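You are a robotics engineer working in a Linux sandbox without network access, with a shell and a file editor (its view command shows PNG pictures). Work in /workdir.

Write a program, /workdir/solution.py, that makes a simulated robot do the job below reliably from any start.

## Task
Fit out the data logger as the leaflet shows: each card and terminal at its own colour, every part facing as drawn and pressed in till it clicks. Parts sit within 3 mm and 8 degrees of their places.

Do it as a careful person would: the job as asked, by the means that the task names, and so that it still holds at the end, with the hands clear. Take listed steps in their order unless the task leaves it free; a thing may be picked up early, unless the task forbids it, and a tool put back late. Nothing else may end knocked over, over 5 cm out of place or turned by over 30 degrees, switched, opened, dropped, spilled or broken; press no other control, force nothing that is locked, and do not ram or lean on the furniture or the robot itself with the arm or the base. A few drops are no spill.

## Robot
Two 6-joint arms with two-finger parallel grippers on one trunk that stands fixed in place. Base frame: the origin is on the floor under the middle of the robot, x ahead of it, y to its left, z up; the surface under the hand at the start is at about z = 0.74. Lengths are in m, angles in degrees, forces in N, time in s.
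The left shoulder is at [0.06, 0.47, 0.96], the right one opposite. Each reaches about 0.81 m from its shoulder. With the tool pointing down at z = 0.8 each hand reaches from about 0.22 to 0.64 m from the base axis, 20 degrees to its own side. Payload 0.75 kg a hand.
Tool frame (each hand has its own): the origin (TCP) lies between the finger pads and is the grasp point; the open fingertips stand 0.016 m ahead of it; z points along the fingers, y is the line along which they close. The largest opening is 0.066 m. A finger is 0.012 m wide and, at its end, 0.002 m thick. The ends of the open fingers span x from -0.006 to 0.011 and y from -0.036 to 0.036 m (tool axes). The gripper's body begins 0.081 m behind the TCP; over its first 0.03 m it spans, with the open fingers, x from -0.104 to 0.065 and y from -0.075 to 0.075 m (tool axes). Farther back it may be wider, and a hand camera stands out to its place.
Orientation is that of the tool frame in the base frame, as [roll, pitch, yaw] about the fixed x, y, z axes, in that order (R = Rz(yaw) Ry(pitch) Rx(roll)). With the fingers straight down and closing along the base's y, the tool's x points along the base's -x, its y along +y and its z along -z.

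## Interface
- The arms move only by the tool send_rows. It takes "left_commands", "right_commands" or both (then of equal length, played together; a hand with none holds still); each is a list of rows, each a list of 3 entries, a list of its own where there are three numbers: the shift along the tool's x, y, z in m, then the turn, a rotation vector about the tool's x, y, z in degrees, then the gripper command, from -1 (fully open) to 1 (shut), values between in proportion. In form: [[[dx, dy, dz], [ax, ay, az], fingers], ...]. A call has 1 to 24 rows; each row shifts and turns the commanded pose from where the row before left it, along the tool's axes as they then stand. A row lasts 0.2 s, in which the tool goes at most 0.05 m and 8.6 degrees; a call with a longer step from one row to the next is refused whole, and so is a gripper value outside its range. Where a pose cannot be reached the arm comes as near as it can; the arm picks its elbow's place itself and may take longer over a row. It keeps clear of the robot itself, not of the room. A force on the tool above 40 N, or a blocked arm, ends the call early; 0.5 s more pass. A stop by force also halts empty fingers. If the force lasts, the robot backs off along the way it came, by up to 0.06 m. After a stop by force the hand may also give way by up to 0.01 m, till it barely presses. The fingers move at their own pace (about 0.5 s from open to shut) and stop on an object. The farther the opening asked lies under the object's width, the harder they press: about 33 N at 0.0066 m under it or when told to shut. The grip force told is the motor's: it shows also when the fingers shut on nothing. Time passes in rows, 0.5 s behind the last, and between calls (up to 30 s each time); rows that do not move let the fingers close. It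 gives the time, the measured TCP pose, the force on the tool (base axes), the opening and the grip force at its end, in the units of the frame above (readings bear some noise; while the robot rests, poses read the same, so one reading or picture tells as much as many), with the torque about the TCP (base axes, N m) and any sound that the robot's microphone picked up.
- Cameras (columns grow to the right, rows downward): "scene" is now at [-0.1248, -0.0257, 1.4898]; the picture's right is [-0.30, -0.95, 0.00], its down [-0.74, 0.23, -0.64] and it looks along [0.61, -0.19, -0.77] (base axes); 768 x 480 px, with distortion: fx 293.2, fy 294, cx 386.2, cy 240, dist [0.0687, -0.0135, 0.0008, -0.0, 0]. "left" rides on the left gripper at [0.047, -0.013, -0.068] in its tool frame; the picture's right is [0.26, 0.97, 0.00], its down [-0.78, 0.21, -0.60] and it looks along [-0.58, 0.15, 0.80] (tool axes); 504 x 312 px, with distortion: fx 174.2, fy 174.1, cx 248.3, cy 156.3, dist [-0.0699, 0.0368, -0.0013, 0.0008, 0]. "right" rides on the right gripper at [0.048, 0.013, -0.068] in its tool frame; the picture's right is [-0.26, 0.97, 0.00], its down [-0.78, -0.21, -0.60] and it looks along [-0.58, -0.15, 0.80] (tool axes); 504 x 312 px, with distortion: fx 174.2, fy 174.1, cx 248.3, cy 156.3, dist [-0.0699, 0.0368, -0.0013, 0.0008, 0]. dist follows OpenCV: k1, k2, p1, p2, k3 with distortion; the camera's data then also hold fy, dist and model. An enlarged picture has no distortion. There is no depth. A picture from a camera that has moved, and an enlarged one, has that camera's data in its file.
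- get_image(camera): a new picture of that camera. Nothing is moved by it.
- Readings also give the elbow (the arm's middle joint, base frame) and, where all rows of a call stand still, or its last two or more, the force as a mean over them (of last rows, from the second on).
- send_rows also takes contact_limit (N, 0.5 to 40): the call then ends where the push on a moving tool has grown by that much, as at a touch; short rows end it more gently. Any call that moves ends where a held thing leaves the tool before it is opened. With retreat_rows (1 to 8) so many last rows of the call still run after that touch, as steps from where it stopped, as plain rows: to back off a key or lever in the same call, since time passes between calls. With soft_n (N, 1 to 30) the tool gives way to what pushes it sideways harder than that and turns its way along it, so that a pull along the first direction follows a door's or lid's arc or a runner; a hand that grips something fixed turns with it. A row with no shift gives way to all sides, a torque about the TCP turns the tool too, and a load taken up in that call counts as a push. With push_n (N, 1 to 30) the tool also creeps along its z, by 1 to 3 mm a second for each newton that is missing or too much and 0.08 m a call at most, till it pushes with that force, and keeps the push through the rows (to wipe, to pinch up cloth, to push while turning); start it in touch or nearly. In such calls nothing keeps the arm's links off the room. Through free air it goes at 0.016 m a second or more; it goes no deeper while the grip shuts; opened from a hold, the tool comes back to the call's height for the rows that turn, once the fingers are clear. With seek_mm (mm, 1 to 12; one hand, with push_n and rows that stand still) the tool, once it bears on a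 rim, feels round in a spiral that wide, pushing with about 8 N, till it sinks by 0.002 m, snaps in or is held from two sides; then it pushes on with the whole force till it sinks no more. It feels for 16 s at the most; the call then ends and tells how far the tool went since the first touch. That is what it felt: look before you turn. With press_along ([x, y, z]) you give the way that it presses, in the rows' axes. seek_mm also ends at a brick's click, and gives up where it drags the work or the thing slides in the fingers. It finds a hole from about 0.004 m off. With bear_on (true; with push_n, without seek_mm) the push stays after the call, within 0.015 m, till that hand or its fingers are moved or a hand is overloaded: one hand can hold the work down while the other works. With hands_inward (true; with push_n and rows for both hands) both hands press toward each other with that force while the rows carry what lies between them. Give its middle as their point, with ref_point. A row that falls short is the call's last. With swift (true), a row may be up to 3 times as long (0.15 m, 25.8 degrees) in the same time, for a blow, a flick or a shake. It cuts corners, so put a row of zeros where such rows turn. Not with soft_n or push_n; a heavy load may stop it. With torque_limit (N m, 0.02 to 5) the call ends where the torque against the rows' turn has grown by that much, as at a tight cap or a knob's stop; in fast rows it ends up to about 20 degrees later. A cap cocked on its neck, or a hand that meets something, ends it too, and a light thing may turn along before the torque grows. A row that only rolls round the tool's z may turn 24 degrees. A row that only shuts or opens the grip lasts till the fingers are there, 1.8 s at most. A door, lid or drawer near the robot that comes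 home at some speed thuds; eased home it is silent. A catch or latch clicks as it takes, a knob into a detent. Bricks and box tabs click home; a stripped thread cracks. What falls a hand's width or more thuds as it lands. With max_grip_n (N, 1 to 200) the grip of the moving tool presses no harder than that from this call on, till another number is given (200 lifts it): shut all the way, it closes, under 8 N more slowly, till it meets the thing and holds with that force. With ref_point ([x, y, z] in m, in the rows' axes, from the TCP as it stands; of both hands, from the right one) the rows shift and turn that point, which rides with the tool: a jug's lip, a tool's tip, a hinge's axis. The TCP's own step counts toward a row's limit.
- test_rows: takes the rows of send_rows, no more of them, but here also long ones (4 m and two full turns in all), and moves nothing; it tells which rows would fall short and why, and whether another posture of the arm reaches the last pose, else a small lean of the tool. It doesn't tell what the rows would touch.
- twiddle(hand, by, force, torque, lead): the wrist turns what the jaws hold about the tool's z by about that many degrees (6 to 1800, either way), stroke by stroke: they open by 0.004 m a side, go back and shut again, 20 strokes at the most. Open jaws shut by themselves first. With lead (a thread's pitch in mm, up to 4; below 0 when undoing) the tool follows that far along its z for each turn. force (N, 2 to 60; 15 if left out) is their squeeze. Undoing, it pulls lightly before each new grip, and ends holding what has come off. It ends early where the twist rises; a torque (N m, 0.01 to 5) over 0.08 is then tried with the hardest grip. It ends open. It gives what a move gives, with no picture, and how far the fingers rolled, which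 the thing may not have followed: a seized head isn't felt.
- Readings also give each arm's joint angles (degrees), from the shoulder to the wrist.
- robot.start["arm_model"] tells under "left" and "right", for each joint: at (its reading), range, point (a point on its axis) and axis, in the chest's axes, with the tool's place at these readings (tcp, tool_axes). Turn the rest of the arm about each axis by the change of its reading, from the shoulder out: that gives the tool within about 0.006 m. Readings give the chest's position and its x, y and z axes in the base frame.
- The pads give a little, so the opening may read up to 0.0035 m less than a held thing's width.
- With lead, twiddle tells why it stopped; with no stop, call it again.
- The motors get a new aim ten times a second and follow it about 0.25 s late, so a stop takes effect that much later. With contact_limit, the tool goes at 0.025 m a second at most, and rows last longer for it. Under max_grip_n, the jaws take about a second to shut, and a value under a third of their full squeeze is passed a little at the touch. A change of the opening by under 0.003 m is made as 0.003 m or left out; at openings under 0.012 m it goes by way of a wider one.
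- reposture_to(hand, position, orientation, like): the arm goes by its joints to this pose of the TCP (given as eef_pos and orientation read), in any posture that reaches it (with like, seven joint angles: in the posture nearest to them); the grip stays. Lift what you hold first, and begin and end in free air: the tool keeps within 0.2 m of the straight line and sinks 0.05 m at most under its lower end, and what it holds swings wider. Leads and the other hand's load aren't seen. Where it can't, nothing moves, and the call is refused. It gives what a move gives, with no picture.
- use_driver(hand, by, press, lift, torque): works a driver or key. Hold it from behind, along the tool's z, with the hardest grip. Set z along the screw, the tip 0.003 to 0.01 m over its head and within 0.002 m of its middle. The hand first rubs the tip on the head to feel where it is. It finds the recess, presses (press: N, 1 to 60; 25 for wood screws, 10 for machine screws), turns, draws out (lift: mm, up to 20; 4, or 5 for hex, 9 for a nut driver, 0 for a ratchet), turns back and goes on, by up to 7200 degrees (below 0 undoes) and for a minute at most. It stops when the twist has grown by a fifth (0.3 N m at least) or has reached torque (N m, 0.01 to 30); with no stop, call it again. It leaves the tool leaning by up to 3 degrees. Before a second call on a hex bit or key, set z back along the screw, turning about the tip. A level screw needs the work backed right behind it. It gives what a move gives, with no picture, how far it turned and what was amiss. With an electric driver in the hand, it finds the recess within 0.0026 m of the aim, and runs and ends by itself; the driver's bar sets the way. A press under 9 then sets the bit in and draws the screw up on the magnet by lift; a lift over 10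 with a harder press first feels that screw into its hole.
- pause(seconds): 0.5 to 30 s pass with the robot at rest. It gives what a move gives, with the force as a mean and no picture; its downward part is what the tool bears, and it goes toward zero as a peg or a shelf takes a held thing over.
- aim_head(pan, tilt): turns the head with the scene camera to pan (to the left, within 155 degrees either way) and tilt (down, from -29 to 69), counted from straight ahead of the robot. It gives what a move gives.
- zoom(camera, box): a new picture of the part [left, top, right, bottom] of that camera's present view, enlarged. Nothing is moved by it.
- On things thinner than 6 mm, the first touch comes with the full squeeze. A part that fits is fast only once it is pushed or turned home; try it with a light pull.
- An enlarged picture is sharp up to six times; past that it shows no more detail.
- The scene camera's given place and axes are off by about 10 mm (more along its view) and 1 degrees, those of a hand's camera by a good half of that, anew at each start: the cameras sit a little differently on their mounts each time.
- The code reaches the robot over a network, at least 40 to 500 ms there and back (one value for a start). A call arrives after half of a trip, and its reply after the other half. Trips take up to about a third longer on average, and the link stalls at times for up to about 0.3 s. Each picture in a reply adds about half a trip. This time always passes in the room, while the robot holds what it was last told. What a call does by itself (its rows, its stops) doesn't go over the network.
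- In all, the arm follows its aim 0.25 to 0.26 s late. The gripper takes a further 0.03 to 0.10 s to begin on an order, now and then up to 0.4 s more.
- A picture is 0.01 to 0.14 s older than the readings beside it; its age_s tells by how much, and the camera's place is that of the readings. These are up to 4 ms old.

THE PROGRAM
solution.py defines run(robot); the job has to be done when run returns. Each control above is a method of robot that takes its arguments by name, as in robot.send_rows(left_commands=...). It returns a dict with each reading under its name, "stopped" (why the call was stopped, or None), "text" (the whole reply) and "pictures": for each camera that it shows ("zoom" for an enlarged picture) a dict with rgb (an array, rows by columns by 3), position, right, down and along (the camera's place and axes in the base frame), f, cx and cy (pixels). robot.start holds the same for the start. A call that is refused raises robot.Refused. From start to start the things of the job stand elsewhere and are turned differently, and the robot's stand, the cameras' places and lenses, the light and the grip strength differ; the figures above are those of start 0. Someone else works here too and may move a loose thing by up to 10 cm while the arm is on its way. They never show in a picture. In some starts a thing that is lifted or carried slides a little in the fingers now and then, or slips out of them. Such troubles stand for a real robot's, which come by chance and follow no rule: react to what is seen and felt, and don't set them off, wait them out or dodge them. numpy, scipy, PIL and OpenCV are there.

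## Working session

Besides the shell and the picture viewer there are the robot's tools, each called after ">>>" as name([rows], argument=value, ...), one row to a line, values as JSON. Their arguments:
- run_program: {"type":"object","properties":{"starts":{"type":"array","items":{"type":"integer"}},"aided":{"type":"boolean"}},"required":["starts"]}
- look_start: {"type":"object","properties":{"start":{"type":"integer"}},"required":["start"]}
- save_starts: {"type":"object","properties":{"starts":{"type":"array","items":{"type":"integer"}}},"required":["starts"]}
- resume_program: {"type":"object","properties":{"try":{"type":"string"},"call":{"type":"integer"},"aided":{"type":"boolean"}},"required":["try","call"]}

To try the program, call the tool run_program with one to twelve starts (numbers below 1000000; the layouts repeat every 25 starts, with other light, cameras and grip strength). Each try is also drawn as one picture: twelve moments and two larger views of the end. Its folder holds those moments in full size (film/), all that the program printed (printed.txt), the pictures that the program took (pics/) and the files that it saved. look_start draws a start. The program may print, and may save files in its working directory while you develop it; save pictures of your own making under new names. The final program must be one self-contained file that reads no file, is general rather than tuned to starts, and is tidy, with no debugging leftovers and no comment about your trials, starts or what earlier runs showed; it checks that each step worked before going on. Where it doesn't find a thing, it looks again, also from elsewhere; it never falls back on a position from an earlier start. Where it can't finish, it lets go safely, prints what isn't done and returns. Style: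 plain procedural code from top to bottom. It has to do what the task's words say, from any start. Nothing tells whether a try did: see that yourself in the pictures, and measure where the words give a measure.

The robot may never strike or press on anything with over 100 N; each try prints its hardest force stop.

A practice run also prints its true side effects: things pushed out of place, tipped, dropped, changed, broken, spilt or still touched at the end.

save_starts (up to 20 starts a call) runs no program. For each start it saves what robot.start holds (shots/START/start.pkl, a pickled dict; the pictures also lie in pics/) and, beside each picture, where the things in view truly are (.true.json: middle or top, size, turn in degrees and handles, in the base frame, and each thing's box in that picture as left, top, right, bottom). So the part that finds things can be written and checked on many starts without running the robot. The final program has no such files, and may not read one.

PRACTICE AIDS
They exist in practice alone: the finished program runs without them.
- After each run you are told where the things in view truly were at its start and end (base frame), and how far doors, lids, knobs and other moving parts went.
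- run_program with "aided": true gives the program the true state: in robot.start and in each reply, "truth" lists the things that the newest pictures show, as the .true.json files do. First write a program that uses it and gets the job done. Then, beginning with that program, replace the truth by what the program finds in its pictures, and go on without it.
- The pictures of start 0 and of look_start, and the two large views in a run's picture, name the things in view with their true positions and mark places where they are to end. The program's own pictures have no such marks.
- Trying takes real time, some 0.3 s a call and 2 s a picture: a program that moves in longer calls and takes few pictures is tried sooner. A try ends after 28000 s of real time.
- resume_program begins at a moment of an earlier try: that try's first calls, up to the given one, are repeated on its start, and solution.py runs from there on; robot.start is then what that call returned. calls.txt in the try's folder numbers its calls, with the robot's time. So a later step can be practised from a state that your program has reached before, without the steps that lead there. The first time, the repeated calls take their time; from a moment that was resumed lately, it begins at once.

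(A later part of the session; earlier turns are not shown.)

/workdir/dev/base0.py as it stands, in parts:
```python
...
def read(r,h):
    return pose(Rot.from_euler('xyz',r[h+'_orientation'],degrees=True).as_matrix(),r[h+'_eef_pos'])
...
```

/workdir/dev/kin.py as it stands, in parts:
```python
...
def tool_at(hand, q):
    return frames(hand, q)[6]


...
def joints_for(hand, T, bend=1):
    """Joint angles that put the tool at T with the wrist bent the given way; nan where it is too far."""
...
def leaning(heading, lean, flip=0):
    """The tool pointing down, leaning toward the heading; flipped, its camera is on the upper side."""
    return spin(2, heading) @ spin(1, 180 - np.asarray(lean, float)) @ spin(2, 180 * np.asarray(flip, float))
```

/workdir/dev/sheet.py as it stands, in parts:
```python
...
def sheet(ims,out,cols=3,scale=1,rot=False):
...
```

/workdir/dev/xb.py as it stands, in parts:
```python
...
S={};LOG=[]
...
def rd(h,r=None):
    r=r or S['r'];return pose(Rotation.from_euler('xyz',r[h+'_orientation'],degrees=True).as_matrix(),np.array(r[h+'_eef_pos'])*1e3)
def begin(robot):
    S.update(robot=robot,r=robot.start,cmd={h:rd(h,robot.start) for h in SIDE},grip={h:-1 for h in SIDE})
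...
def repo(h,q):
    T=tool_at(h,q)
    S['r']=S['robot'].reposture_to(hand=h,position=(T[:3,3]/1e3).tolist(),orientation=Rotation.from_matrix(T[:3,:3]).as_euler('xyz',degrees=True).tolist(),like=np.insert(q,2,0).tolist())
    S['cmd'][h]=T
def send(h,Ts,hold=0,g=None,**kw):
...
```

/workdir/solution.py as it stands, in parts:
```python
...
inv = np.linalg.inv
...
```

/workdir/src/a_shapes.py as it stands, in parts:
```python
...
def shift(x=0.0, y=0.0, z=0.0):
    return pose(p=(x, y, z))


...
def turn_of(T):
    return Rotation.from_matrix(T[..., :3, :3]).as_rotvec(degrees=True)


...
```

```bash
cd /workdir; cat src/build.sh; cat dev/show.py; cat dev/x4.py | head -80; ls start0/pics shots/0 shots/0/pics; cat shots/0/pics/*scene.true.json | head -c 5000
```

```text
#!/bin/bash
# build.sh [job file]: dev build;  build.sh final: tidy build
cd /workdir/src
cat [a-f]_*.py > ../dev/lib.py
if [ "$1" = final ]; then cat [a-g]_*.py | grep -v '#D$' > ../solution.py
else cat [a-f]_*.py ${1:-g_job.py} dbg.py > ../solution.py; fi
python3 -c "import ast;ast.parse(open('/workdir/solution.py').read())"
import pickle,sys,glob,cv2,numpy as np
from sheet import sheet
def load(run):
    d=pickle.load(open(glob.glob(f'/workdir/runs/{int(run):03d}_*/log.pkl')[0],'rb'))
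    for v in d['VIEWS'].values():v['rgb']=cv2.imdecode(v['rgb'],1)
    return d
def tile(d,i,scale=1.0,first=False):
    l=d['LOG'][i];out=[]
    for v in l['views']:
        im=d['VIEWS'][v['id']]['rgb'];s=scale*504/im.shape[1]*1.3
        im=cv2.resize(im,None,fx=s,fy=s,interpolation=cv2.INTER_CUBIC)
        for key,col in(('uv0',(0,255,255)),('uv',(255,0,255)))[0 if first else 1:]:
            for u,w in (v[key]+.5)*s-.5:cv2.circle(im,(int(u*16),int(w*16)),10,col,-1,cv2.LINE_AA,4)
        cv2.putText(im,f"{i} {l['by']} {l['r']['score']:.2f}",(4,16),0,.5,(255,255,0),1,cv2.LINE_AA);out.append(im)
    return out
if __name__=='__main__':
    d=load(sys.argv[1]);idx=eval(sys.argv[2]);cols=int(sys.argv[3]) if len(sys.argv)>3 else 3
    sheet(sum((tile(d,i,float(sys.argv[4]) if len(sys.argv)>4 else 1,len(sys.argv)>5) for i in idx),[]),'/workdir/v/s.png',cols)
def run(robot):
    begin(robot)
    h='right'
    for P,ln in(((330,-330,900),0),((540,-20,900),48)):
        q0=joints_for(h,shift(*P)@leaning(0,ln));repo(h,q0);T0=tool_at(h,q0)
        def series(tag,f,n=14):
            X=[];D=[]
            for k in range(n):
                f(k);T=rd(h);X.append(np.r_[T[:3,3]-T0[:3,3],turn_of(T@inv(T0))]);D.append(joints_for(h,T)-q0)
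            X=np.array(X)[2:];D=np.array(D)[2:];print(tag,'mean',X.mean(0),'sd',X.std(0),'q sd',D.std(0),'t',round(S['r']['t']));LOG.append((tag,X,D))
            if tag in('1e-4','0.1'):print(np.c_[X,D])
        series('1e-4',lambda k:send(h,[shift(1e-4*(k%2))@T0]))
        series('0.1',lambda k:send(h,[shift(0.1*(k%2))@T0]))
        series('0.1x6',lambda k:send(h,[shift(0.1*(j%2))@T0 for j in range(1,7)]))
        series('contact',lambda k:send(h,[shift(0.1*(k%2))@T0],contact_limit=40))
        series('repo',lambda k:repo(h,q0),8)
        series('down',lambda k:send(h,[shift(z=z)@T0 for z in(15,25,25,20,15,10,5,0)]),10)
        series('downslow',lambda k:(send(h,[shift(z=z)@T0 for z in(15,25,25)]),send(h,[shift(z=z)@T0 for z in(20,15,10,5,0)],contact_limit=40)),10)
        series('downfast',lambda k:(send(h,[shift(z=z)@T0 for z in(25,)]),send(h,[T0])),10)
    save()
shots/0:
pics
start.pkl

shots/0/pics:
000_left.json
000_left.png
000_left.true.json
000_right.json
000_right.png
000_right.true.json
000_scene.json
000_scene.png
000_scene.true.json

start0/pics:
000_left.json
000_left.png
000_right.json
000_right.png
000_scene.json
000_scene.png
{"time_s": 0.0, "things": [{"name": "power card", "centre": [0.543, 0.137, 0.785], "size": [0.014, 0.07, 0.074], "yaw": -90.0, "tilt": 0, "foot_top_z": [0.748, 0.822], "box": [269, 224, 279, 249]}, {"name": "processor card", "centre": [0.543, 0.217, 0.785], "size": [0.014, 0.07, 0.074], "yaw": -90.0, "tilt": 0, "foot_top_z": [0.748, 0.822], "box": [241, 230, 253, 256]}, {"name": "input card", "centre": [0.543, 0.097, 0.785], "size": [0.014, 0.07, 0.074], "yaw": -90.0, "tilt": 0, "foot_top_z": [0.748, 0.822], "box": [283, 221, 292, 246]}, {"name": "memory card", "centre": [0.543, 0.177, 0.785], "size": [0.014, 0.07, 0.074], "yaw":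 -90.0, "tilt": 0, "foot_top_z": [0.748, 0.822], "box": [255, 227, 266, 253]}, {"name": "card retainer", "centre": [0.563, -0.31, 0.753], "size": [0.146, 0.014, 0.01], "yaw": -121.0, "tilt": 0, "foot_top_z": [0.748, 0.758], "box": [388, 205, 429, 216]}, {"name": "radio module", "centre": [0.524, -0.189, 0.76], "size": [0.024, 0.036, 0.049], "yaw": 52.0, "tilt": 90, "foot_top_z": [0.748, 0.772], "box": [369, 218, 384, 230]}, {"name": "two way terminal", "centre": [0.266, -0.13, 0.746], "size": [0.015, 0.012, 0.023], "yaw": -87.0, "tilt": 90, "foot_top_z": [0.74, 0.752], "box": [379, 291, 387, 301]}, {"name": "three way terminal", "centre": [0.428, -0.148, 0.754], "size": [0.022, 0.012, 0.023], "yaw": 142.0, "tilt": 90, "foot_top_z": [0.748, 0.76], "box": [369, 245, 378, 255]}, {"name": "four way terminal", "centre": [0.443, -0.279, 0.754], "size": [0.03, 0.012, 0.023], "yaw": 50.0, "tilt": 90, "foot_top_z": [0.748, 0.76], "box": [406, 232, 417, 242]}, {"name": "red work t-shirt", "centre": [0.527, -0.512, 0.784], "corners": [[0.438, -0.441, 0.743], [0.461, -0.657, 0.747], [0.636, -0.584, 0.75], [0.59, -0.437, 0.802]], "top_z": 0.884, "own_corners": [[0.433, -0.52, 0.743], [0.537, -0.494, 0.742], [0.446, -0.637, 0.752], [0.459, -0.453, 0.741]], "lies_open": 0.12, "neck": [0.636, -0.544, 0.744], "box": [437, 166, 512, 230]}, {"name": "logger chassis", "centre": [0.543, -0.045, 0.793], "size": [0.2, 0.136, 0.09], "yaw": -90.0, "tilt": 0, "foot_top_z": [0.748, 0.837], "box": [300, 200, 369, 254]}, {"name": "logger assembly jig", "centre": [0.535, -0.045, 0.755], "size": [0.6, 0.24, 0.03], "yaw": -90.0, "tilt": 0, "foot_top_z": [0.74, 0.77], "box": [239, 193, 433, 289]}, {"name": "yellow bench cloth", "centre": [0.738, 0.645, 0.764], "corners": [[0.672, 0.691, 0.743], [0.679,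 0.571, 0.754], [0.807, 0.585, 0.761], [0.803, 0.756, 0.741]], "top_z": 0.818, "own_corners": [[0.802, 0.673, 0.742], [0.807, 0.585, 0.761], [0.679, 0.571, 0.754], [0.803, 0.756, 0.741]], "lies_open": 0.17, "box": [72, 214, 132, 257]}]}
```

View /workdir/start0/pics/000_scene.png

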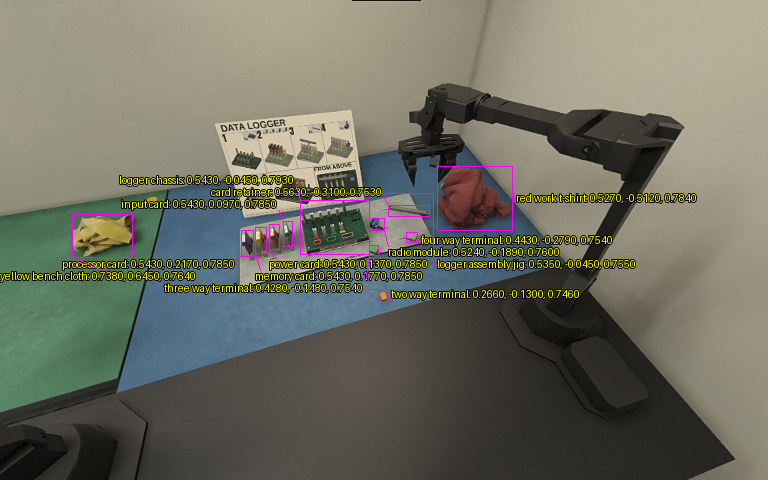

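```bash
cd /workdir; ls -la v pics | head -80; ls runs/003_start0 runs/003_start0/pics runs/002_start1/pics runs/011_start0; cut -c1-200 runs/011_start0/printed.txt | head -90
```

```text
pics:
total 8
drwxr-xr-x 2 agent agent 4096 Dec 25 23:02 .
drwxr-xr-x 9 agent agent 4096 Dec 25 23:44 ..

v:
total 4540
drwxr-xr-x 2 agent agent    4096 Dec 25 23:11 .
drwxr-xr-x 9 agent agent    4096 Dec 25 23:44 ..
-rw-r--r-- 1 agent agent 3661403 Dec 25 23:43 s.png
-rw-r--r-- 1 agent agent  978383 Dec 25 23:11 t.png
runs/002_start1/pics:
000_left.json
000_left.png
000_right.json
000_right.png
000_scene.json
000_scene.png

runs/003_start0:
calls.txt
film
film.png
pics
printed.txt
solution.py

runs/003_start0/pics:
000_left.json
000_left.png
000_right.json
000_right.png
000_scene.json
000_scene.png
001_zoom.json
001_zoom.png
002_zoom.json
002_zoom.png
003_zoom.json
003_zoom.png
004_zoom.json
004_zoom.png
005_zoom.json
005_zoom.png
006_zoom.json
006_zoom.png
007_zoom.json
007_zoom.png
008_zoom.json
008_zoom.png

runs/011_start0:
calls.txt
film
film.png
log.pkl
pics
printed.txt
solution.py
  mount left [-3.9  5.7 10.8 -0.2  0.   0.2] 0.93
  mount right [-1.1  8.5 -9.2 -0.1 -0.  -0. ] 0.93
   [0]   [1]  chassis [542.1 -55.5 750. ] [-0.3  0.2 -0.5] 0.67
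  travel left [  45.   26.   89.  -38.   28. -128.] lift 0 short 0
   [2]  bearings left [-12.1  -6.4   3.1  -0.2  -2.4  -1.7] 0.58 prior [15.9 18.9 22.1  3.5  2.7  3. ]
    error [-0.5  0.1  0.2  2.9  1.5 -1.2 13.8 -0.5  3.5]
  plan power card 2.3 0.7 home
left [[  0.74   0.     0.67 -18.64]
 [  0.    -1.     0.    -0.  ]
 [  0.67   0.    -0.74  72.15]
 [  0.     0.     0.     1.  ]]
  travel left [ 47.  34.  90. -57.  35. -93.] lift 0 short 0
   [3]  bearings left [-0.3 -0.5 -0.3 -0.1  0.4 -0.1] 0.63 prior [1.9 2.1 2.8 0.6 0.6 0.5]
    error [-0.1  0.2 -0.1  2.3  2.  -0.5 14.6  2.4  2.8]
    miss [0.9 1.4 0.1] [0.4 0.2 0.2] lead [ 0.3 -1.2 -0.5 -0.2  0.2  0.3]
    miss [ 0.3 -1.1  0.3] [-0.1 -0.1  0.1] lead [ 0.2 -1.3 -0.3 -0.3  0.   0.3]
    miss [-1.1  0.2 -1. ] [0.1 0.1 0.1] lead [ 0.1 -1.4 -0.3 -0.3 -0.1  0. ]
    miss [-0.1 -1.2  0.4] [-0.1  0.2 -0.4] lead [ 0.1 -1.3 -0.3 -0.7  0.2  0.8]
    miss [-0.9  1.2 -0.5] [-0.1 -0.1  0.2] lead [ 0.1 -1.2 -0.7 -0.1  0.3 -0.2]
    miss [ 1.3 -0.2  1.7] [ 0.1 -0.3  0.1] lead [ 0.1 -1.1 -0.5 -0.  -0.1 -0.1]
    miss [ 0.3 -1.4 -0.3] [ 0.  -0.1 -0.2] lead [-0.  -1.3 -0.2  0.2 -0.1 -0.2]
    miss [-1.1  0.2 -1.3] [ 0.1  0.5 -0.1] lead [ 0.  -1.4 -0.2 -0.5 -0.   0.4]
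    miss [-0.9 -0.3  0.3] [-0.3  0.2  0. ] lead [ 0.  -1.2 -0.4 -0.8  0.2  0.4]
    miss [ 0.2 -0.4  1.1] [-0.2 -0.5  0.3] lead [-0.1 -1.1 -0.6  0.1  0.1 -0.6]
   [4]  bearings left [ 0.  -0.1  0.1  0.  -0.  -0. ] 0.64 prior [1.1 1.3 1.5 0.4 0.3 0.4]
    error [-0.1  0.3 -0.1  2.3  1.9 -0.5 14.6  2.3  3. ]
    miss [ 0.5 -0.2  0.3] [ 0.1 -0.1 -0.2] lead [-0.1 -1.1 -0.5  0.2  0.1 -0.4]
width 13.0 [-3.6  4.5  2.5]
   [5]  bearings left [ 0.   0.2 -0.3  0.  -0.   0. ] 0.64 prior [0.5 0.6 0.7 0.2 0.2 0.2]
    error [-0.1  0.2 -0.   2.3  1.9 -0.5 14.7  1.8  3.1]
   [6]  held [ 1.8  0.2 -0.2  1.  -0.5  1. ] 0.72
card [ -0.83 182.33   1.3 ] [ 1.48  0.62 -0.1 ]
lift [ 5.  -5.6 -3.2] 13.0 [-0.18  1.79  9.97]
lift [ 4.8 -3.3 -3.4] 12.7 [-0.39  2.48 20.95]
lift [ 1.4 -0.8 -4.5] 12.7 [-0.21  1.66 41.27]
  travel left [  54.   51.   49.  -42.   55. -111.] lift 10 short 0
   [7]  bearings left [-0.5  0.2 -0.5  0.1  0.   0.1] 0.62 prior [3.4 2.3 3.3 0.6 0.6 0.6]
    error [-0.3  0.1 -0.   2.5  1.8 -0.7 14.2  1.3  2.9]
   [8]  held [-0.2 -0.   0.9 -1.4  2.1 -0.4] 0.66
    miss [ 0.8  0.5 -0.7] [ 0.1 -0.3 -0.2] lead [-0.2 -0.9 -1.7  0.7  0.7 -1.1]
    miss [ 0.5 -1.2  1. ] [-0.2  0.1 -0.4] lead [-0.  -0.9 -1.4  0.2  0.8 -0.4]
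    miss [-0.6  0.9 -2.2] [0.2 0.4 0.2] lead [ 0.  -1.4 -0.9 -0.1  0.3 -0.3]
    miss [-1.8  1.4 -1.8] [0.2 0.3 0.1] lead [-0.  -1.4 -1.4 -0.2  0.4 -0.4]
    miss [ 1.4 -1.5  3.8] [-0.3 -0.4  0.2] lead [-0.1 -1.2 -0.6 -0.2 -0.1 -0.3]
   [9]  bearings left [-0.3  0.3  0.1  0.  -0.  -0. ] 0.61 prior [1.  1.1 1.4 0.3 0.3 0.3]
    error [-0.3 -0.   0.2  2.5  1.7 -0.7 14.8  0.6  2.5]
   [10]  held [ 0.1  0.  -0.1 -0.   0.5 -0.1] 0.66
    miss [-0.9 -0.3  0.1] [ 0.1 -0.  -0.2] lead [-0.2 -1.1 -1.  -0.1  0.  -0.4]
    miss [0.3 1.1 0. ] [ 0.1 -0.  -0. ] lead [-0.1 -0.9 -1.2  0.   0.1 -0.4]
    miss [ 1.5 -0.8  0.1] [-0.  -0.1 -0.1] lead [-0.1 -1.3 -0.6  0.1 -0.  -0.2]
    miss [-0.2 -0.  -1.5] [0.1 0.3 0.1] lead [-0.  -1.7 -0.2 -0.2 -0.2 -0. ]
    miss [-2.   1.3 -2.9] [ 0.1  0.3 -0.2] lead [-0.  -1.3 -1.2 -0.2  0.6 -0.3]
   [11]  bearings left [-0.1  0.1  0.2  0.  -0.   0. ] 0.59 prior [0.9 0.9 1.2 0.3 0.3 0.3]
    error [-0.3 -0.   0.2  2.5  1.7 -0.7 14.8  0.4  2.3]
   [12]  held [ 0.1 -0.1 -0.4  0.2 -1.1  0.4] 0.65
    miss [-1.1  1.3 -1.1] [ 0.3  0.4 -0. ] lead [ 0.  -1.4 -1.3 -0.5  0.5  0. ]
    miss [1.3 1.6 0.3] [ 0.2 -0.2  0.3] lead [ 0.1 -1.4 -1.2 -0.1  0.2 -0.3]
    miss [ 0.1 -0.2  0.3] [ 0.  -0.  -0.1] lead [ 0.1 -1.4 -1.2 -0.1  0.3 -0.1]
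down 24 [0.3 0.  2.2] [ 1.51 -2.06 29.37] [-0.45 -0.28  0.02]
down 18 [ 0.5 -0.3  4.6] [ 1.89 -2.33 25.5 ] [-0.15 -0.59 -0.18]
down 10 [ 1.6 -3.  10. ] [ 5.13 -3.62 24.87] [-0.49 -1.43 -0.28]
down 5 [-2.6  2.2 10.2] [ 6.37 -4.31 24.85] [-0.9  -1.65 -0.07]
down 0 [-5.5  7.2 11.8] [ 7.54 -4.84 24.36] [-0.9  -1.96 -0.36]
load 0 [-6.   6.   0.8] [ 7.87 -4.96 24.78] [-0.83 -2.06 -0.39] 12.7 []
load 5 [-2.7  4.5  5.9] [ 7.41 -4.8  24.52] [-0.8  -2.17 -0.09] 12.7 []
load 10 [-4.1  3.6  9.3] [ 3.78 -4.87 21.67] [-0.39 -1.64 -0.18] 12.7 []
load 15 [-8.1  4.5 12.4] [-8.91 -7.72 10.  ] [ 0.39 -0.34 -0.62] 13.2 []
load 20 [ 5.9 -5.9 13.8] [-13.24  -4.95  -2.87] [ 0.78  0.75 -0.16] 12.7 []
load 25 [ 3.5 -0.2 23.5] [-13.33  -4.91  -3.16] [ 0.71  0.74 -0.13] 12.7 []
load 30 [ 8.8 -8.2 30.1] [-13.68  -4.77  -3.38] [0.64 0.85 0.01] 13.0 []
   [13]  bearings left [ 0.3 -0.3 -0.3 -0.1  0.  -0. ] 0.57 prior [1.  1.1 1.5 0.3 0.3 0.3]
    error [-0.2 -0.   0.2  2.4  1.8 -0.6 15.   0.8  2.9]
   [14]  held [-0.3  0.3 -1.2 -1.3  2.3  2.1] 0.58
seated [-2.2  3.   1. ] [-13.03  -5.22  -1.47] [ 1.26 -1.7  -2.54]
  plan processor card inf inf home
cpu 6 pictures 13
.
.
.
.
.
.
.
.
.
.
.
.
.
.
```

```bash
cd /workdir/dev; cat sheet.py; python3 -c "
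import cv2
from sheet import sheet
ims=[cv2.imread(f'/workdir/runs/003_start0/pics/00{i}_zoom.png')[...,::-1] for i in range(1,9)]
sheet(ims[:6],'/workdir/v/s.png',2)
"; cat x1.py | head -40
```

```text
import pickle,sys,cv2,numpy as np
def sheet(ims,out,cols=3,scale=1,rot=False):
    h=max(i.shape[0] for i in ims);w=max(i.shape[1] for i in ims)
    rows=(len(ims)+cols-1)//cols
    S=np.zeros((rows*h,cols*w,3),np.uint8)
    for k,i in enumerate(ims):
        if rot:i=i[::-1,::-1]
        S[k//cols*h:k//cols*h+i.shape[0],k%cols*w:k%cols*w+i.shape[1]]=i
    if scale!=1:S=cv2.resize(S,None,fx=scale,fy=scale,interpolation=cv2.INTER_AREA if scale<1 else cv2.INTER_CUBIC)
    cv2.imwrite(out,S[...,::-1])
if __name__=='__main__':
    L=pickle.load(open(sys.argv[1],'rb'))
    idx=eval(sys.argv[2])
    sheet([L[i]['pic']['rgb'] for i in idx],'/workdir/v/s.png',int(sys.argv[3]) if len(sys.argv)>3 else 3,float(sys.argv[4]) if len(sys.argv)>4 else 1)
def run(robot):
    begin(robot)
    for h,P,hd,ln in(('right',(500,-60,900),0,50),('left',(400,250,900),0,0)):
        q0=joints_for(h,shift(*P)@leaning(hd,ln));t=S['r']['t']
        repo(h,q0);print(h,q0,Q(h)-q0,S['r']['t']-t);note('repo',h)
        if h=='right':print(S['r']['text'])
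        for k in range(4):
            send(h,[],1);print(' hold',Q(h)-q0,S['r']['t']-t)
        S['r']=robot.pause(seconds=10);print(' pause',Q(h)-q0)
        for d in [0.25*k for k in list(range(1,9))+list(range(7,-9,-1))+list(range(-7,1))]:
            q=q0+d*np.array([1,1,-1,1,1,1])
            send(h,[tool_at(h,q)],1);note('step',h,q=q);print(d,Q(h)-q,(rd(h)[:3,3]-tool_at(h,Q(h))[:3,3]).round(1),S['r'][h+'_force'])
    save()
```

View /workdir/v/s.png

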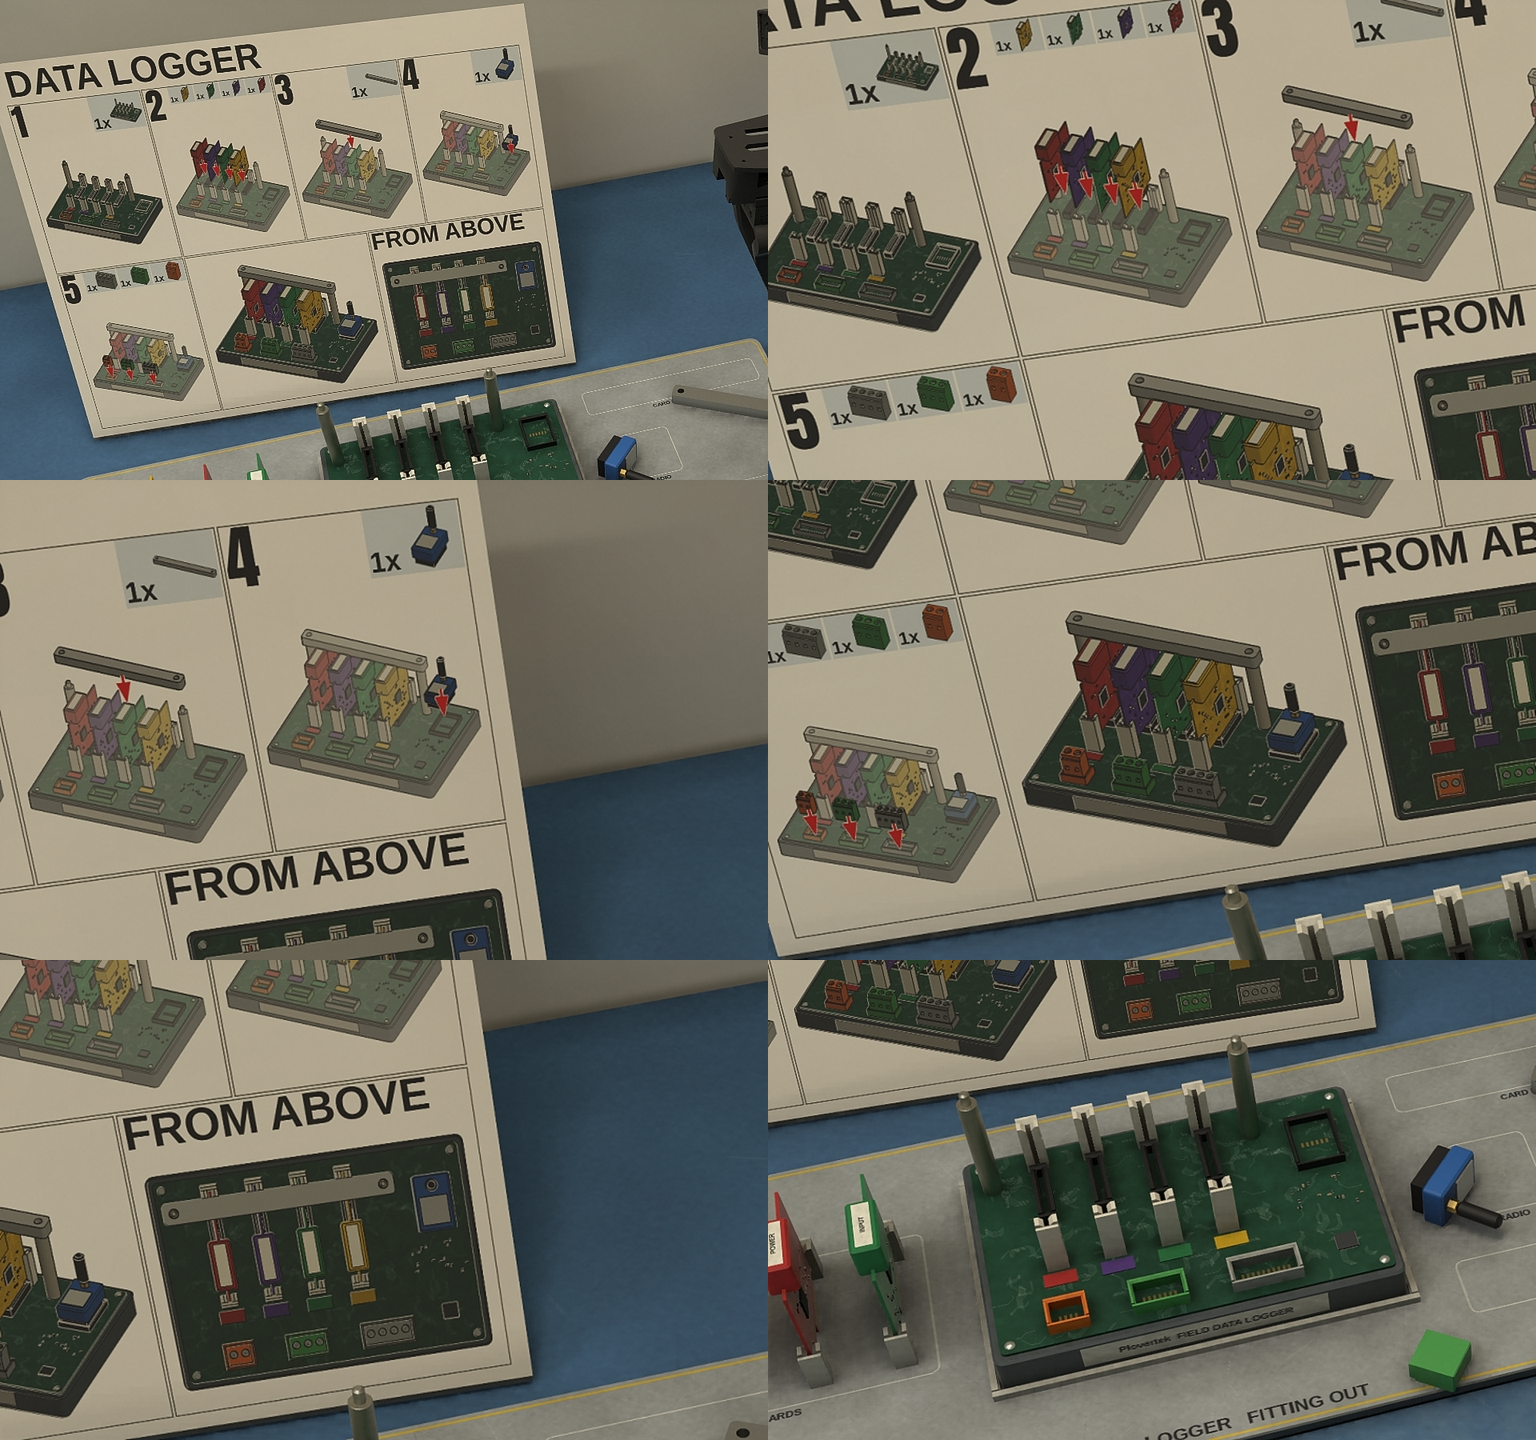

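```bash
cd /workdir/dev; cat xb.py; cat kin.py | head -30; head -c 1500 ../runs/012_start0/printed.txt | cut -c1-200; grep -E "mean" ../runs/012_start0/printed.txt | cut -c1-220
```

```text
import pickle
np.set_printoptions(precision=2,suppress=True,linewidth=200)
S={};LOG=[]
def Q(h,r=None):return np.delete((r or S['r'])[h+'_joint angles'],2)
def rd(h,r=None):
    r=r or S['r'];return pose(Rotation.from_euler('xyz',r[h+'_orientation'],degrees=True).as_matrix(),np.array(r[h+'_eef_pos'])*1e3)
def begin(robot):
    S.update(robot=robot,r=robot.start,cmd={h:rd(h,robot.start) for h in SIDE},grip={h:-1 for h in SIDE})
def note(tag,h,**kw):
    LOG.append(dict(tag=tag,h=h,cmd=S['cmd'][h].copy(),r={k:v for k,v in S['r'].items() if k not in('pictures',)},**kw))
def repo(h,q):
    T=tool_at(h,q)
    S['r']=S['robot'].reposture_to(hand=h,position=(T[:3,3]/1e3).tolist(),orientation=Rotation.from_matrix(T[:3,:3]).as_euler('xyz',degrees=True).tolist(),like=np.insert(q,2,0).tolist())
    S['cmd'][h]=T
def send(h,Ts,hold=0,g=None,**kw):
    if g is not None:S['grip'][h]=g
    rows=[];C=S['cmd'][h]
    for T in list(Ts)+[None]*hold:
        T=C if T is None else T
        D=inv(C)@T;rows.append([(D[:3,3]/1e3).tolist(),turn_of(D).tolist(),S['grip'][h]]);C=T
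    for i in range(0,len(rows),24):
        S['r']=S['robot'].send_rows(**{h+'_commands':rows[i:i+24]},**kw)
        if S['r']['stopped']:
            print('STOP',S['r']['stopped']);C=rd(h);break
    S['cmd'][h]=C
def shot(cam,box=None,tag=''):
    p=S['robot'].get_image(camera=cam)['pictures'][cam] if box is None else S['robot'].zoom(camera=cam,box=[int(b) for b in box])['pictures']['zoom']
    LOG.append(dict(tag=tag,cam=cam,pic=p,r={k:v for k,v in S['r'].items() if k not in('pictures',)}))
    return p
def save():pickle.dump(LOG,open('log.pkl','wb'))
SIDE = {'left': 1, 'right': -1}
LOW = np.array([-175, -104, 2, -175, -105, -175])
HIGH = np.array([175, 70, 178, 175, 126, 175])


def spin(axis, angle):
    """Poses turned by the angles about one coordinate axis."""
    a = np.radians(angle)
    i, j = (axis + 1) % 3, (axis + 2) % 3
    T = np.tile(np.eye(4), np.shape(a) + (1, 1))
    T[..., i, i] = T[..., j, j] = np.cos(a)
    T[..., j, i], T[..., i, j] = np.sin(a), -np.sin(a)
    return T


def frames(hand, q):
    """The frames of the six joints and of the tool, for joint angles q (one set or many)."""
    q, s = np.asarray(q, float), SIDE[hand]
    waist = shift(60, 470 * s, 960) @ spin(2, -s * q[..., 0])
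    shoulder = waist @ spin(1, q[..., 1])
    elbow = shoulder @ shift(60, 0, 300) @ spin(1, q[..., 2])
    forearm = elbow @ shift(z=300) @ spin(2, -s * q[..., 3])
    wrist = forearm @ spin(1, q[..., 4])
    roll = wrist @ spin(2, -s * q[..., 5])
    return waist, shoulder, elbow, forearm, wrist, roll, roll @ shift(z=199.7)


def tool_at(hand, q):
    return frames(hand, q)[6]

1e-4 mean [-2.13 -1.73 -6.14 -0.6   1.1   0.27] sd [0.4  0.05 0.05 0.   0.   0.05] q sd [0.04 0.06 0.07 0.   0.01 0.03] t 15
[[-1.5  -1.7  -6.1  -0.6   1.1   0.21 -0.13  1.07  0.1  -0.04  0.08 -0.32]
 [-1.6  -1.7  -6.1  -0.6   1.1   0.21 -0.12  1.05  0.12 -0.04  0.08 -0.31]
 [-1.7  -1.8  -6.2  -0.6   1.1   0.21 -0.13  1.04  0.16 -0.04  0.05 -0.32]
 [-1.8  -1.8  -6.2  -0.6   1.1   0.21 -0.12  1.03  0.18 -0.04  0.05 -0.31]
 [-1.9  -1.8  -6.2  -0.6   1.1   0.31 -0.11  1.01  0.2  -0.04  0.04 -0.4 ]
 [-2.   -1.8  -6.2  -0.6   1.1   0.31 -0.11  1.    0.21 -0.04  0.04 -0.39]
 [-2.4  -1.7  -6.2  -0.6   1.1   0.31 -0.05  0.94  0.28 -0.04  0.03 -0.34]
 [-2.4  -1.7  -6.1  -0.6   1.1   0.31 -0.05  0.93  0.27 -0.04  0.05 -0.34]
 [-2.5  -1.7  -6.1  -0.6   1.1   0.31 -0.05  0.92  0.29 -0.04  0.05 -0.33]
 [-2.5  -1.7  -6.1  -0.6   1.1   0.31 -0.05  0.92  0.29 -0.04  0.05 -0.33]
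 [-2.6  -1.7  -6.1  -0.6   1.1   0.31 -0.04  0.9   0.31 -0.04  0.04 -0.32]
 [-2.6  -1.7  -6.1  -0.6   1.1   0.31 -0.04  0.9   0.31 -0.04  0.04 -0.32]]
0.1 mean [-2.59 -1.59 -5.7  -0.51  1.01  0.3 ] sd [0.09 0.11 0.11 0.03 0.05 0.  ] q sd [0.02 0.04 0.03 0.03 0.04 0.03] t 28
[[-2.7  -1.7  -5.9  -0.6   1.1   0.31 -0.03  0.87  0.31 -0.04  0.08 -0.31]
 [-2.7  -1.6  -5.8  -0.5   1.1   0.3  -0.07  0.83  0.32  0.06  0.05 -0.41]
 [-2.7  -1.6  -5.8  -0.5   1.    0.3  -0.04  0.78  0.38  0.01 -0.05 -0.35]
 [-2.7  -1.6  -5.7  -0.5   1.    0.3  -0.04  0.77  0.38  0.01 -0.03 -0.35]
 [-2.5  -1.5  -5.7  -0.5   1.    0.3  -0.04  0.81 
1e-4 mean [-2.13 -1.73 -6.14 -0.6   1.1   0.27] sd [0.4  0.05 0.05 0.   0.   0.05] q sd [0.04 0.06 0.07 0.   0.01 0.03] t 15
0.1 mean [-2.59 -1.59 -5.7  -0.51  1.01  0.3 ] sd [0.09 0.11 0.11 0.03 0.05 0.  ] q sd [0.02 0.04 0.03 0.03 0.04 0.03] t 28
0.1x6 mean [-2.41 -1.6  -4.87 -0.44  0.89  0.3 ] sd [0.09 0.06 0.17 0.05 0.03 0.  ] q sd [0.03 0.04 0.02 0.05 0.02 0.05] t 56
contact mean [-2.58 -1.53 -4.44 -0.41  0.83  0.3 ] sd [0.07 0.05 0.05 0.03 0.05 0.  ] q sd [0.02 0.02 0.02 0.03 0.05 0.03] t 69
repo mean [-2.68 -1.47 -4.4  -0.4   0.8   0.3 ] sd [0.04 0.05 0.   0.   0.   0.  ] q sd [0.01 0.01 0.01 0.   0.   0.01] t 77
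down mean [-0.43 -0.35 -0.14 -0.1   0.2   0.24] sd [0.47 0.54 0.23 0.   0.   0.05] q sd [0.08 0.09 0.13 0.   0.06 0.06] t 101
downslow mean [-0.14 -0.48  0.25 -0.1   0.2   0.2 ] sd [0.29 0.49 0.34 0.   0.   0.05] q sd [0.07 0.08 0.1  0.   0.07 0.06] t 132
downfast mean [-0.64  0.16  0.04 -0.1   0.2   0.21] sd [0.67 0.81 1.17 0.   0.   0.06] q sd [0.13 0.14 0.23 0.   0.25 0.08] t 151
1e-4 mean [ -2.9   -1.96 -11.52  -1.02   0.92   0.03] sd [0.24 0.13 0.04 0.   0.05 0.05] q sd [0.01 0.08 0.13 0.05 0.06 0.05] t 167
0.1 mean [ -2.38  -1.92 -12.42  -0.98   0.89  -0.07] sd [0.04 0.09 0.45 0.04 0.   0.04] q sd [0.01 0.05 0.06 0.04 0.06 0.06] t 180
0.1x6 mean [ -2.1   -1.98 -13.45  -0.97   0.89  -0.14] sd [0.17 0.15 0.22 0.03 0.   0.03] q sd [0.01 0.07 0.13 0.03 0.07 0.06] t 208
contact mean [ -2.28  -2.58 -14.95  -1.07   0.94  -0.21] sd [0.35 0.48 0.84 0.05 0.05 0.1 ] q sd [0.01 0.02 0.16 0.05 0.05 0.16] t 221
repo mean [ -2.25  -2.7  -15.33  -1.12   0.99  -0.23] sd [0.22 0.14 0.09 0.03 0.   0.04] q sd [0.02 0.04 0.09 0.04 0.05 0.05] t 229
down mean [-2.25 -0.86 -6.6  -0.59  0.65 -0.2 ] sd [0.23 0.42 0.88 0.1  0.07 0.08] q sd [0.01 0.13 0.19 0.06 0.1  0.13] t 253
downslow mean [-3.24 -1.55 -5.23 -0.55  0.62 -0.28] sd [0.53 0.38 0.87 0.08 0.07 0.03] q sd [0.04 0.11 0.23 0.08 0.09 0.12] t 284
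downfast mean [-4.33 -0.33 -5.31 -0.58  0.67 -0.15] sd [0.64 0.82 1.92 0.14 0.11 0.07] q sd [0.02 0.18 0.54 0.18 0.24 0.32] t 304
```

```bash
cd /workdir/dev; cat > x5.py <<'E'
def run(robot):
    begin(robot)
    h='right'
    for P,ln in(((400,-470,900),20),):
        q0=joints_for(h,shift(*P)@leaning(0,ln));repo(h,q0);T0=tool_at(h,q0)
        def series(tag,f,n=12):
            X=[]
            for k in range(n):
                f(k);T=rd(h);X.append(np.r_[T[:3,3]-S['cmd'][h][:3,3],turn_of(T@inv(T0))])
            X=np.array(X)[1:];print(tag,'mean',X.mean(0)[:3],'sd',X.std(0)[:3],'y',X[:,1].round(1),'t',round(S['r']['t']))
        for s in (0.15,0.3,0.6,1.2,2.5):
            send(h,[shift(z=40)@T0])
            series('step%g x1'%s,lambda k:send(h,[shift(z=-s)@S['cmd'][h]],1))
        for s in (0.15,0.3,0.6,1.2):
            send(h,[shift(z=40)@T0])
            series('step%g x4'%s,lambda k:send(h,[shift(z=-s*j)@S['cmd'][h] for j in range(1,5)],1))
        series('taper',lambda k:send(h,[shift(z=z)@T0 for z in(15,25,25,20,15,10,6,3.5,2,1,.5,.25,.1,0)],1))
        series('taper2',lambda k:send(h,[shift(z=z)@T0 for z in(15,25,25,20,15,10,5,.6,.45,.3,.15,0)],1))
        series('hold',lambda k:send(h,[shift(z=z)@T0 for z in(15,25,25,20,15,10,5,0)],5))
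    print(' '*3500+'.')
E
cat > mk.sh <<'E'
#!/bin/bash
cd /workdir/dev
(sed -n 1,60p ../src/a_shapes.py | sed '/^# -* shapes/,$d'; cat kin.py xb.py $1) > ../solution.py
E
chmod +x mk.sh; ./mk.sh x5.py; python3 -c "exec(open('/workdir/solution.py').read())"; head -30 ../runs/012_start0/solution.py | tail -12; grep -n "^def" kin.py
```

```text
    T[:3, :3] = R
    T[:3, 3] = p
    return T


def shift(x=0.0, y=0.0, z=0.0):
    return pose(p=(x, y, z))


def apply(T, P):
    return np.asarray(P, float) @ T[:3, :3].T + T[:3, 3]

6:def spin(axis, angle):
16:def frames(hand, q):
28:def tool_at(hand, q):
32:def jacobian(hand, q):
40:def joints_for(hand, T, bend=1):
56:def leaning(heading, lean, flip=0):
```

>>> run_program(starts=[0])

```text
start 0: the program ran to its end; ended at 290 s after 154 calls; force stops 0; side effects: none; picture: runs/013_start0/film.png
truly, at the start (base frame, m): power card middle [0.543, 0.137, 0.785], turned -90.0 degrees; processor card middle [0.543, 0.217, 0.785], turned -90.0 degrees; input card middle [0.543, 0.097, 0.785], turned -90.0 degrees; memory card middle [0.543, 0.177, 0.785], turned -90.0 degrees; card retainer middle [0.563, -0.31, 0.753], turned -121.0 degrees; radio module middle [0.524, -0.189, 0.76], turned 52.0 degrees; two way terminal middle [0.266, -0.13, 0.746], turned -87.0 degrees; three way terminal middle [0.428, -0.148, 0.754], turned 142.0 degrees; four way terminal middle [0.443, -0.279, 0.754], turned 50.0 degrees; red work t-shirt middle [0.527, -0.512, 0.784], its own corners (two of the hem, then the upper outer ends) [[0.433, -0.52, 0.743], [0.537, -0.494, 0.742], [0.446, -0.637, 0.752], [0.459, -0.453, 0.741]], the middle of its top edge [0.636, -0.544, 0.744], 12% lying open; logger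 chassis middle [0.543, -0.045, 0.793], turned -90.0 degrees; logger assembly jig middle [0.535, -0.045, 0.755], turned -90.0 degrees; yellow bench cloth middle [0.738, 0.645, 0.764], its own corners [[0.802, 0.673, 0.742], [0.807, 0.585, 0.761], [0.679, 0.571, 0.754], [0.803, 0.756, 0.741]], 17% lying open
truly, at the end (base frame, m): power card middle [0.543, 0.137, 0.785], turned -90.0 degrees; processor card middle [0.543, 0.217, 0.785], turned -90.0 degrees; input card middle [0.543, 0.097, 0.785], turned -90.0 degrees; memory card middle [0.543, 0.177, 0.785], turned -90.0 degrees; card retainer middle [0.563, -0.31, 0.753], turned -121.0 degrees; radio module middle [0.524, -0.189, 0.76], turned 52.0 degrees; two way terminal middle [0.266, -0.13, 0.746], turned -87.0 degrees; three way terminal middle [0.428, -0.148, 0.754], turned 142.0 degrees; four way terminal middle [0.443, -0.279, 0.754], turned 50.0 degrees; red work t-shirt middle [0.527, -0.512, 0.784], its own corners (two of the hem, then the upper outer ends) [[0.433, -0.52, 0.743], [0.537, -0.494, 0.742], [0.446, -0.637, 0.752], [0.459, -0.453, 0.741]], the middle of its top edge [0.636, -0.544, 0.744], 12% lying open; yellow bench cloth middle [0.738, 0.645, 0.764], its own corners [[0.802, 0.673, 0.742], [0.807, 0.585, 0.761], [0.679, 0.571, 0.754], [0.803, 0.756, 0.741]], 17% lying open
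                                                                                                                                                                                                                                                                                                                                                                                                                                                                                                                                                                                                                                                                                                                                                                                                                                                                                                                                                                                                                                                                                                                                                                                                                                                                                                                                                                                                                                                                                                                                                                                                                                                                                                                                                                                                                                                                                                                                                                                                                                                                                                                                                                                                                                                                                                                                                                                                                                                                                                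                                                                                                  .
```

```bash
cd /workdir; cut -c1-200 runs/013_start0/printed.txt | head -20
```

```text
step0.15 x1 mean [-4.04 -0.23 -8.76] sd [0.36 0.06 1.24] y [-0.1 -0.2 -0.3 -0.3 -0.3 -0.3 -0.2 -0.2 -0.2 -0.2 -0.2] t 17
step0.3 x1 mean [-3.02  0.15 -5.19] sd [0.44 0.05 1.04] y [0.2 0.2 0.2 0.2 0.2 0.2 0.1 0.1 0.1 0.1 0.1] t 32
step0.6 x1 mean [-2.2   0.26 -3.7 ] sd [0.87 0.12 1.47] y [0.2 0.5 0.4 0.4 0.3 0.1 0.1 0.2 0.2 0.2 0.3] t 46
step1.2 x1 mean [-2.19 -0.03 -2.5 ] sd [1.06 0.17 2.34] y [ 0.1  0.3  0.1 -0.2 -0.2 -0.3  0.1  0.  -0.2  0.   0. ] t 61
step2.5 x1 mean [-1.63 -0.12 -0.69] sd [0.44 0.08 1.38] y [ 0.  -0.1 -0.3 -0.1 -0.2 -0.1 -0.1 -0.1  0.  -0.1 -0.2] t 76
step0.15 x4 mean [-4.35 -0.05 -4.15] sd [0.26 0.31 1.5 ] y [-0.5 -0.5 -0.5 -0.3  0.2  0.2  0.2  0.   0.2  0.1  0.3] t 98
step0.3 x4 mean [-5.37 -0.45 -1.88] sd [1.15 0.2  2.04] y [ 0.1 -0.5 -0.6 -0.5 -0.6 -0.6 -0.6 -0.4 -0.4 -0.3 -0.5] t 120
step0.6 x4 mean [-4.35  0.13 -1.46] sd [1.09 0.2  1.16] y [ 0.5  0.4  0.   0.   0.   0.3  0.   0.3 -0.1  0.   0. ] t 142
step1.2 x4 mean [-3.52 -0.34 -0.66] sd [0.44 0.24 0.89] y [-0.3 -0.1 -0.3 -0.2 -0.1 -0.9 -0.6 -0.5 -0.1 -0.4 -0.2] t 164
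taper mean [-4.59 -0.09 -0.08] sd [0.66 0.36 0.79] y [ 0.2  0.   0.  -0.4  0.  -0.6  0.5  0.2  0.1 -0.2 -0.8] t 210
taper2 mean [-6.83  0.01  1.09] sd [1.18 0.21 0.78] y [-0.2 -0.4 -0.1 -0.1  0.   0.   0.2 -0.1  0.3  0.2  0.3] t 250
hold mean [-8.03 -0.18  1.87] sd [0.49 0.6  0.63] y [ 0.2 -0.1 -0.8 -0.8 -0.3  0.   0.2  0.4  0.7  0.  -1.5] t 290
                                                                                                                                                                                                        
```

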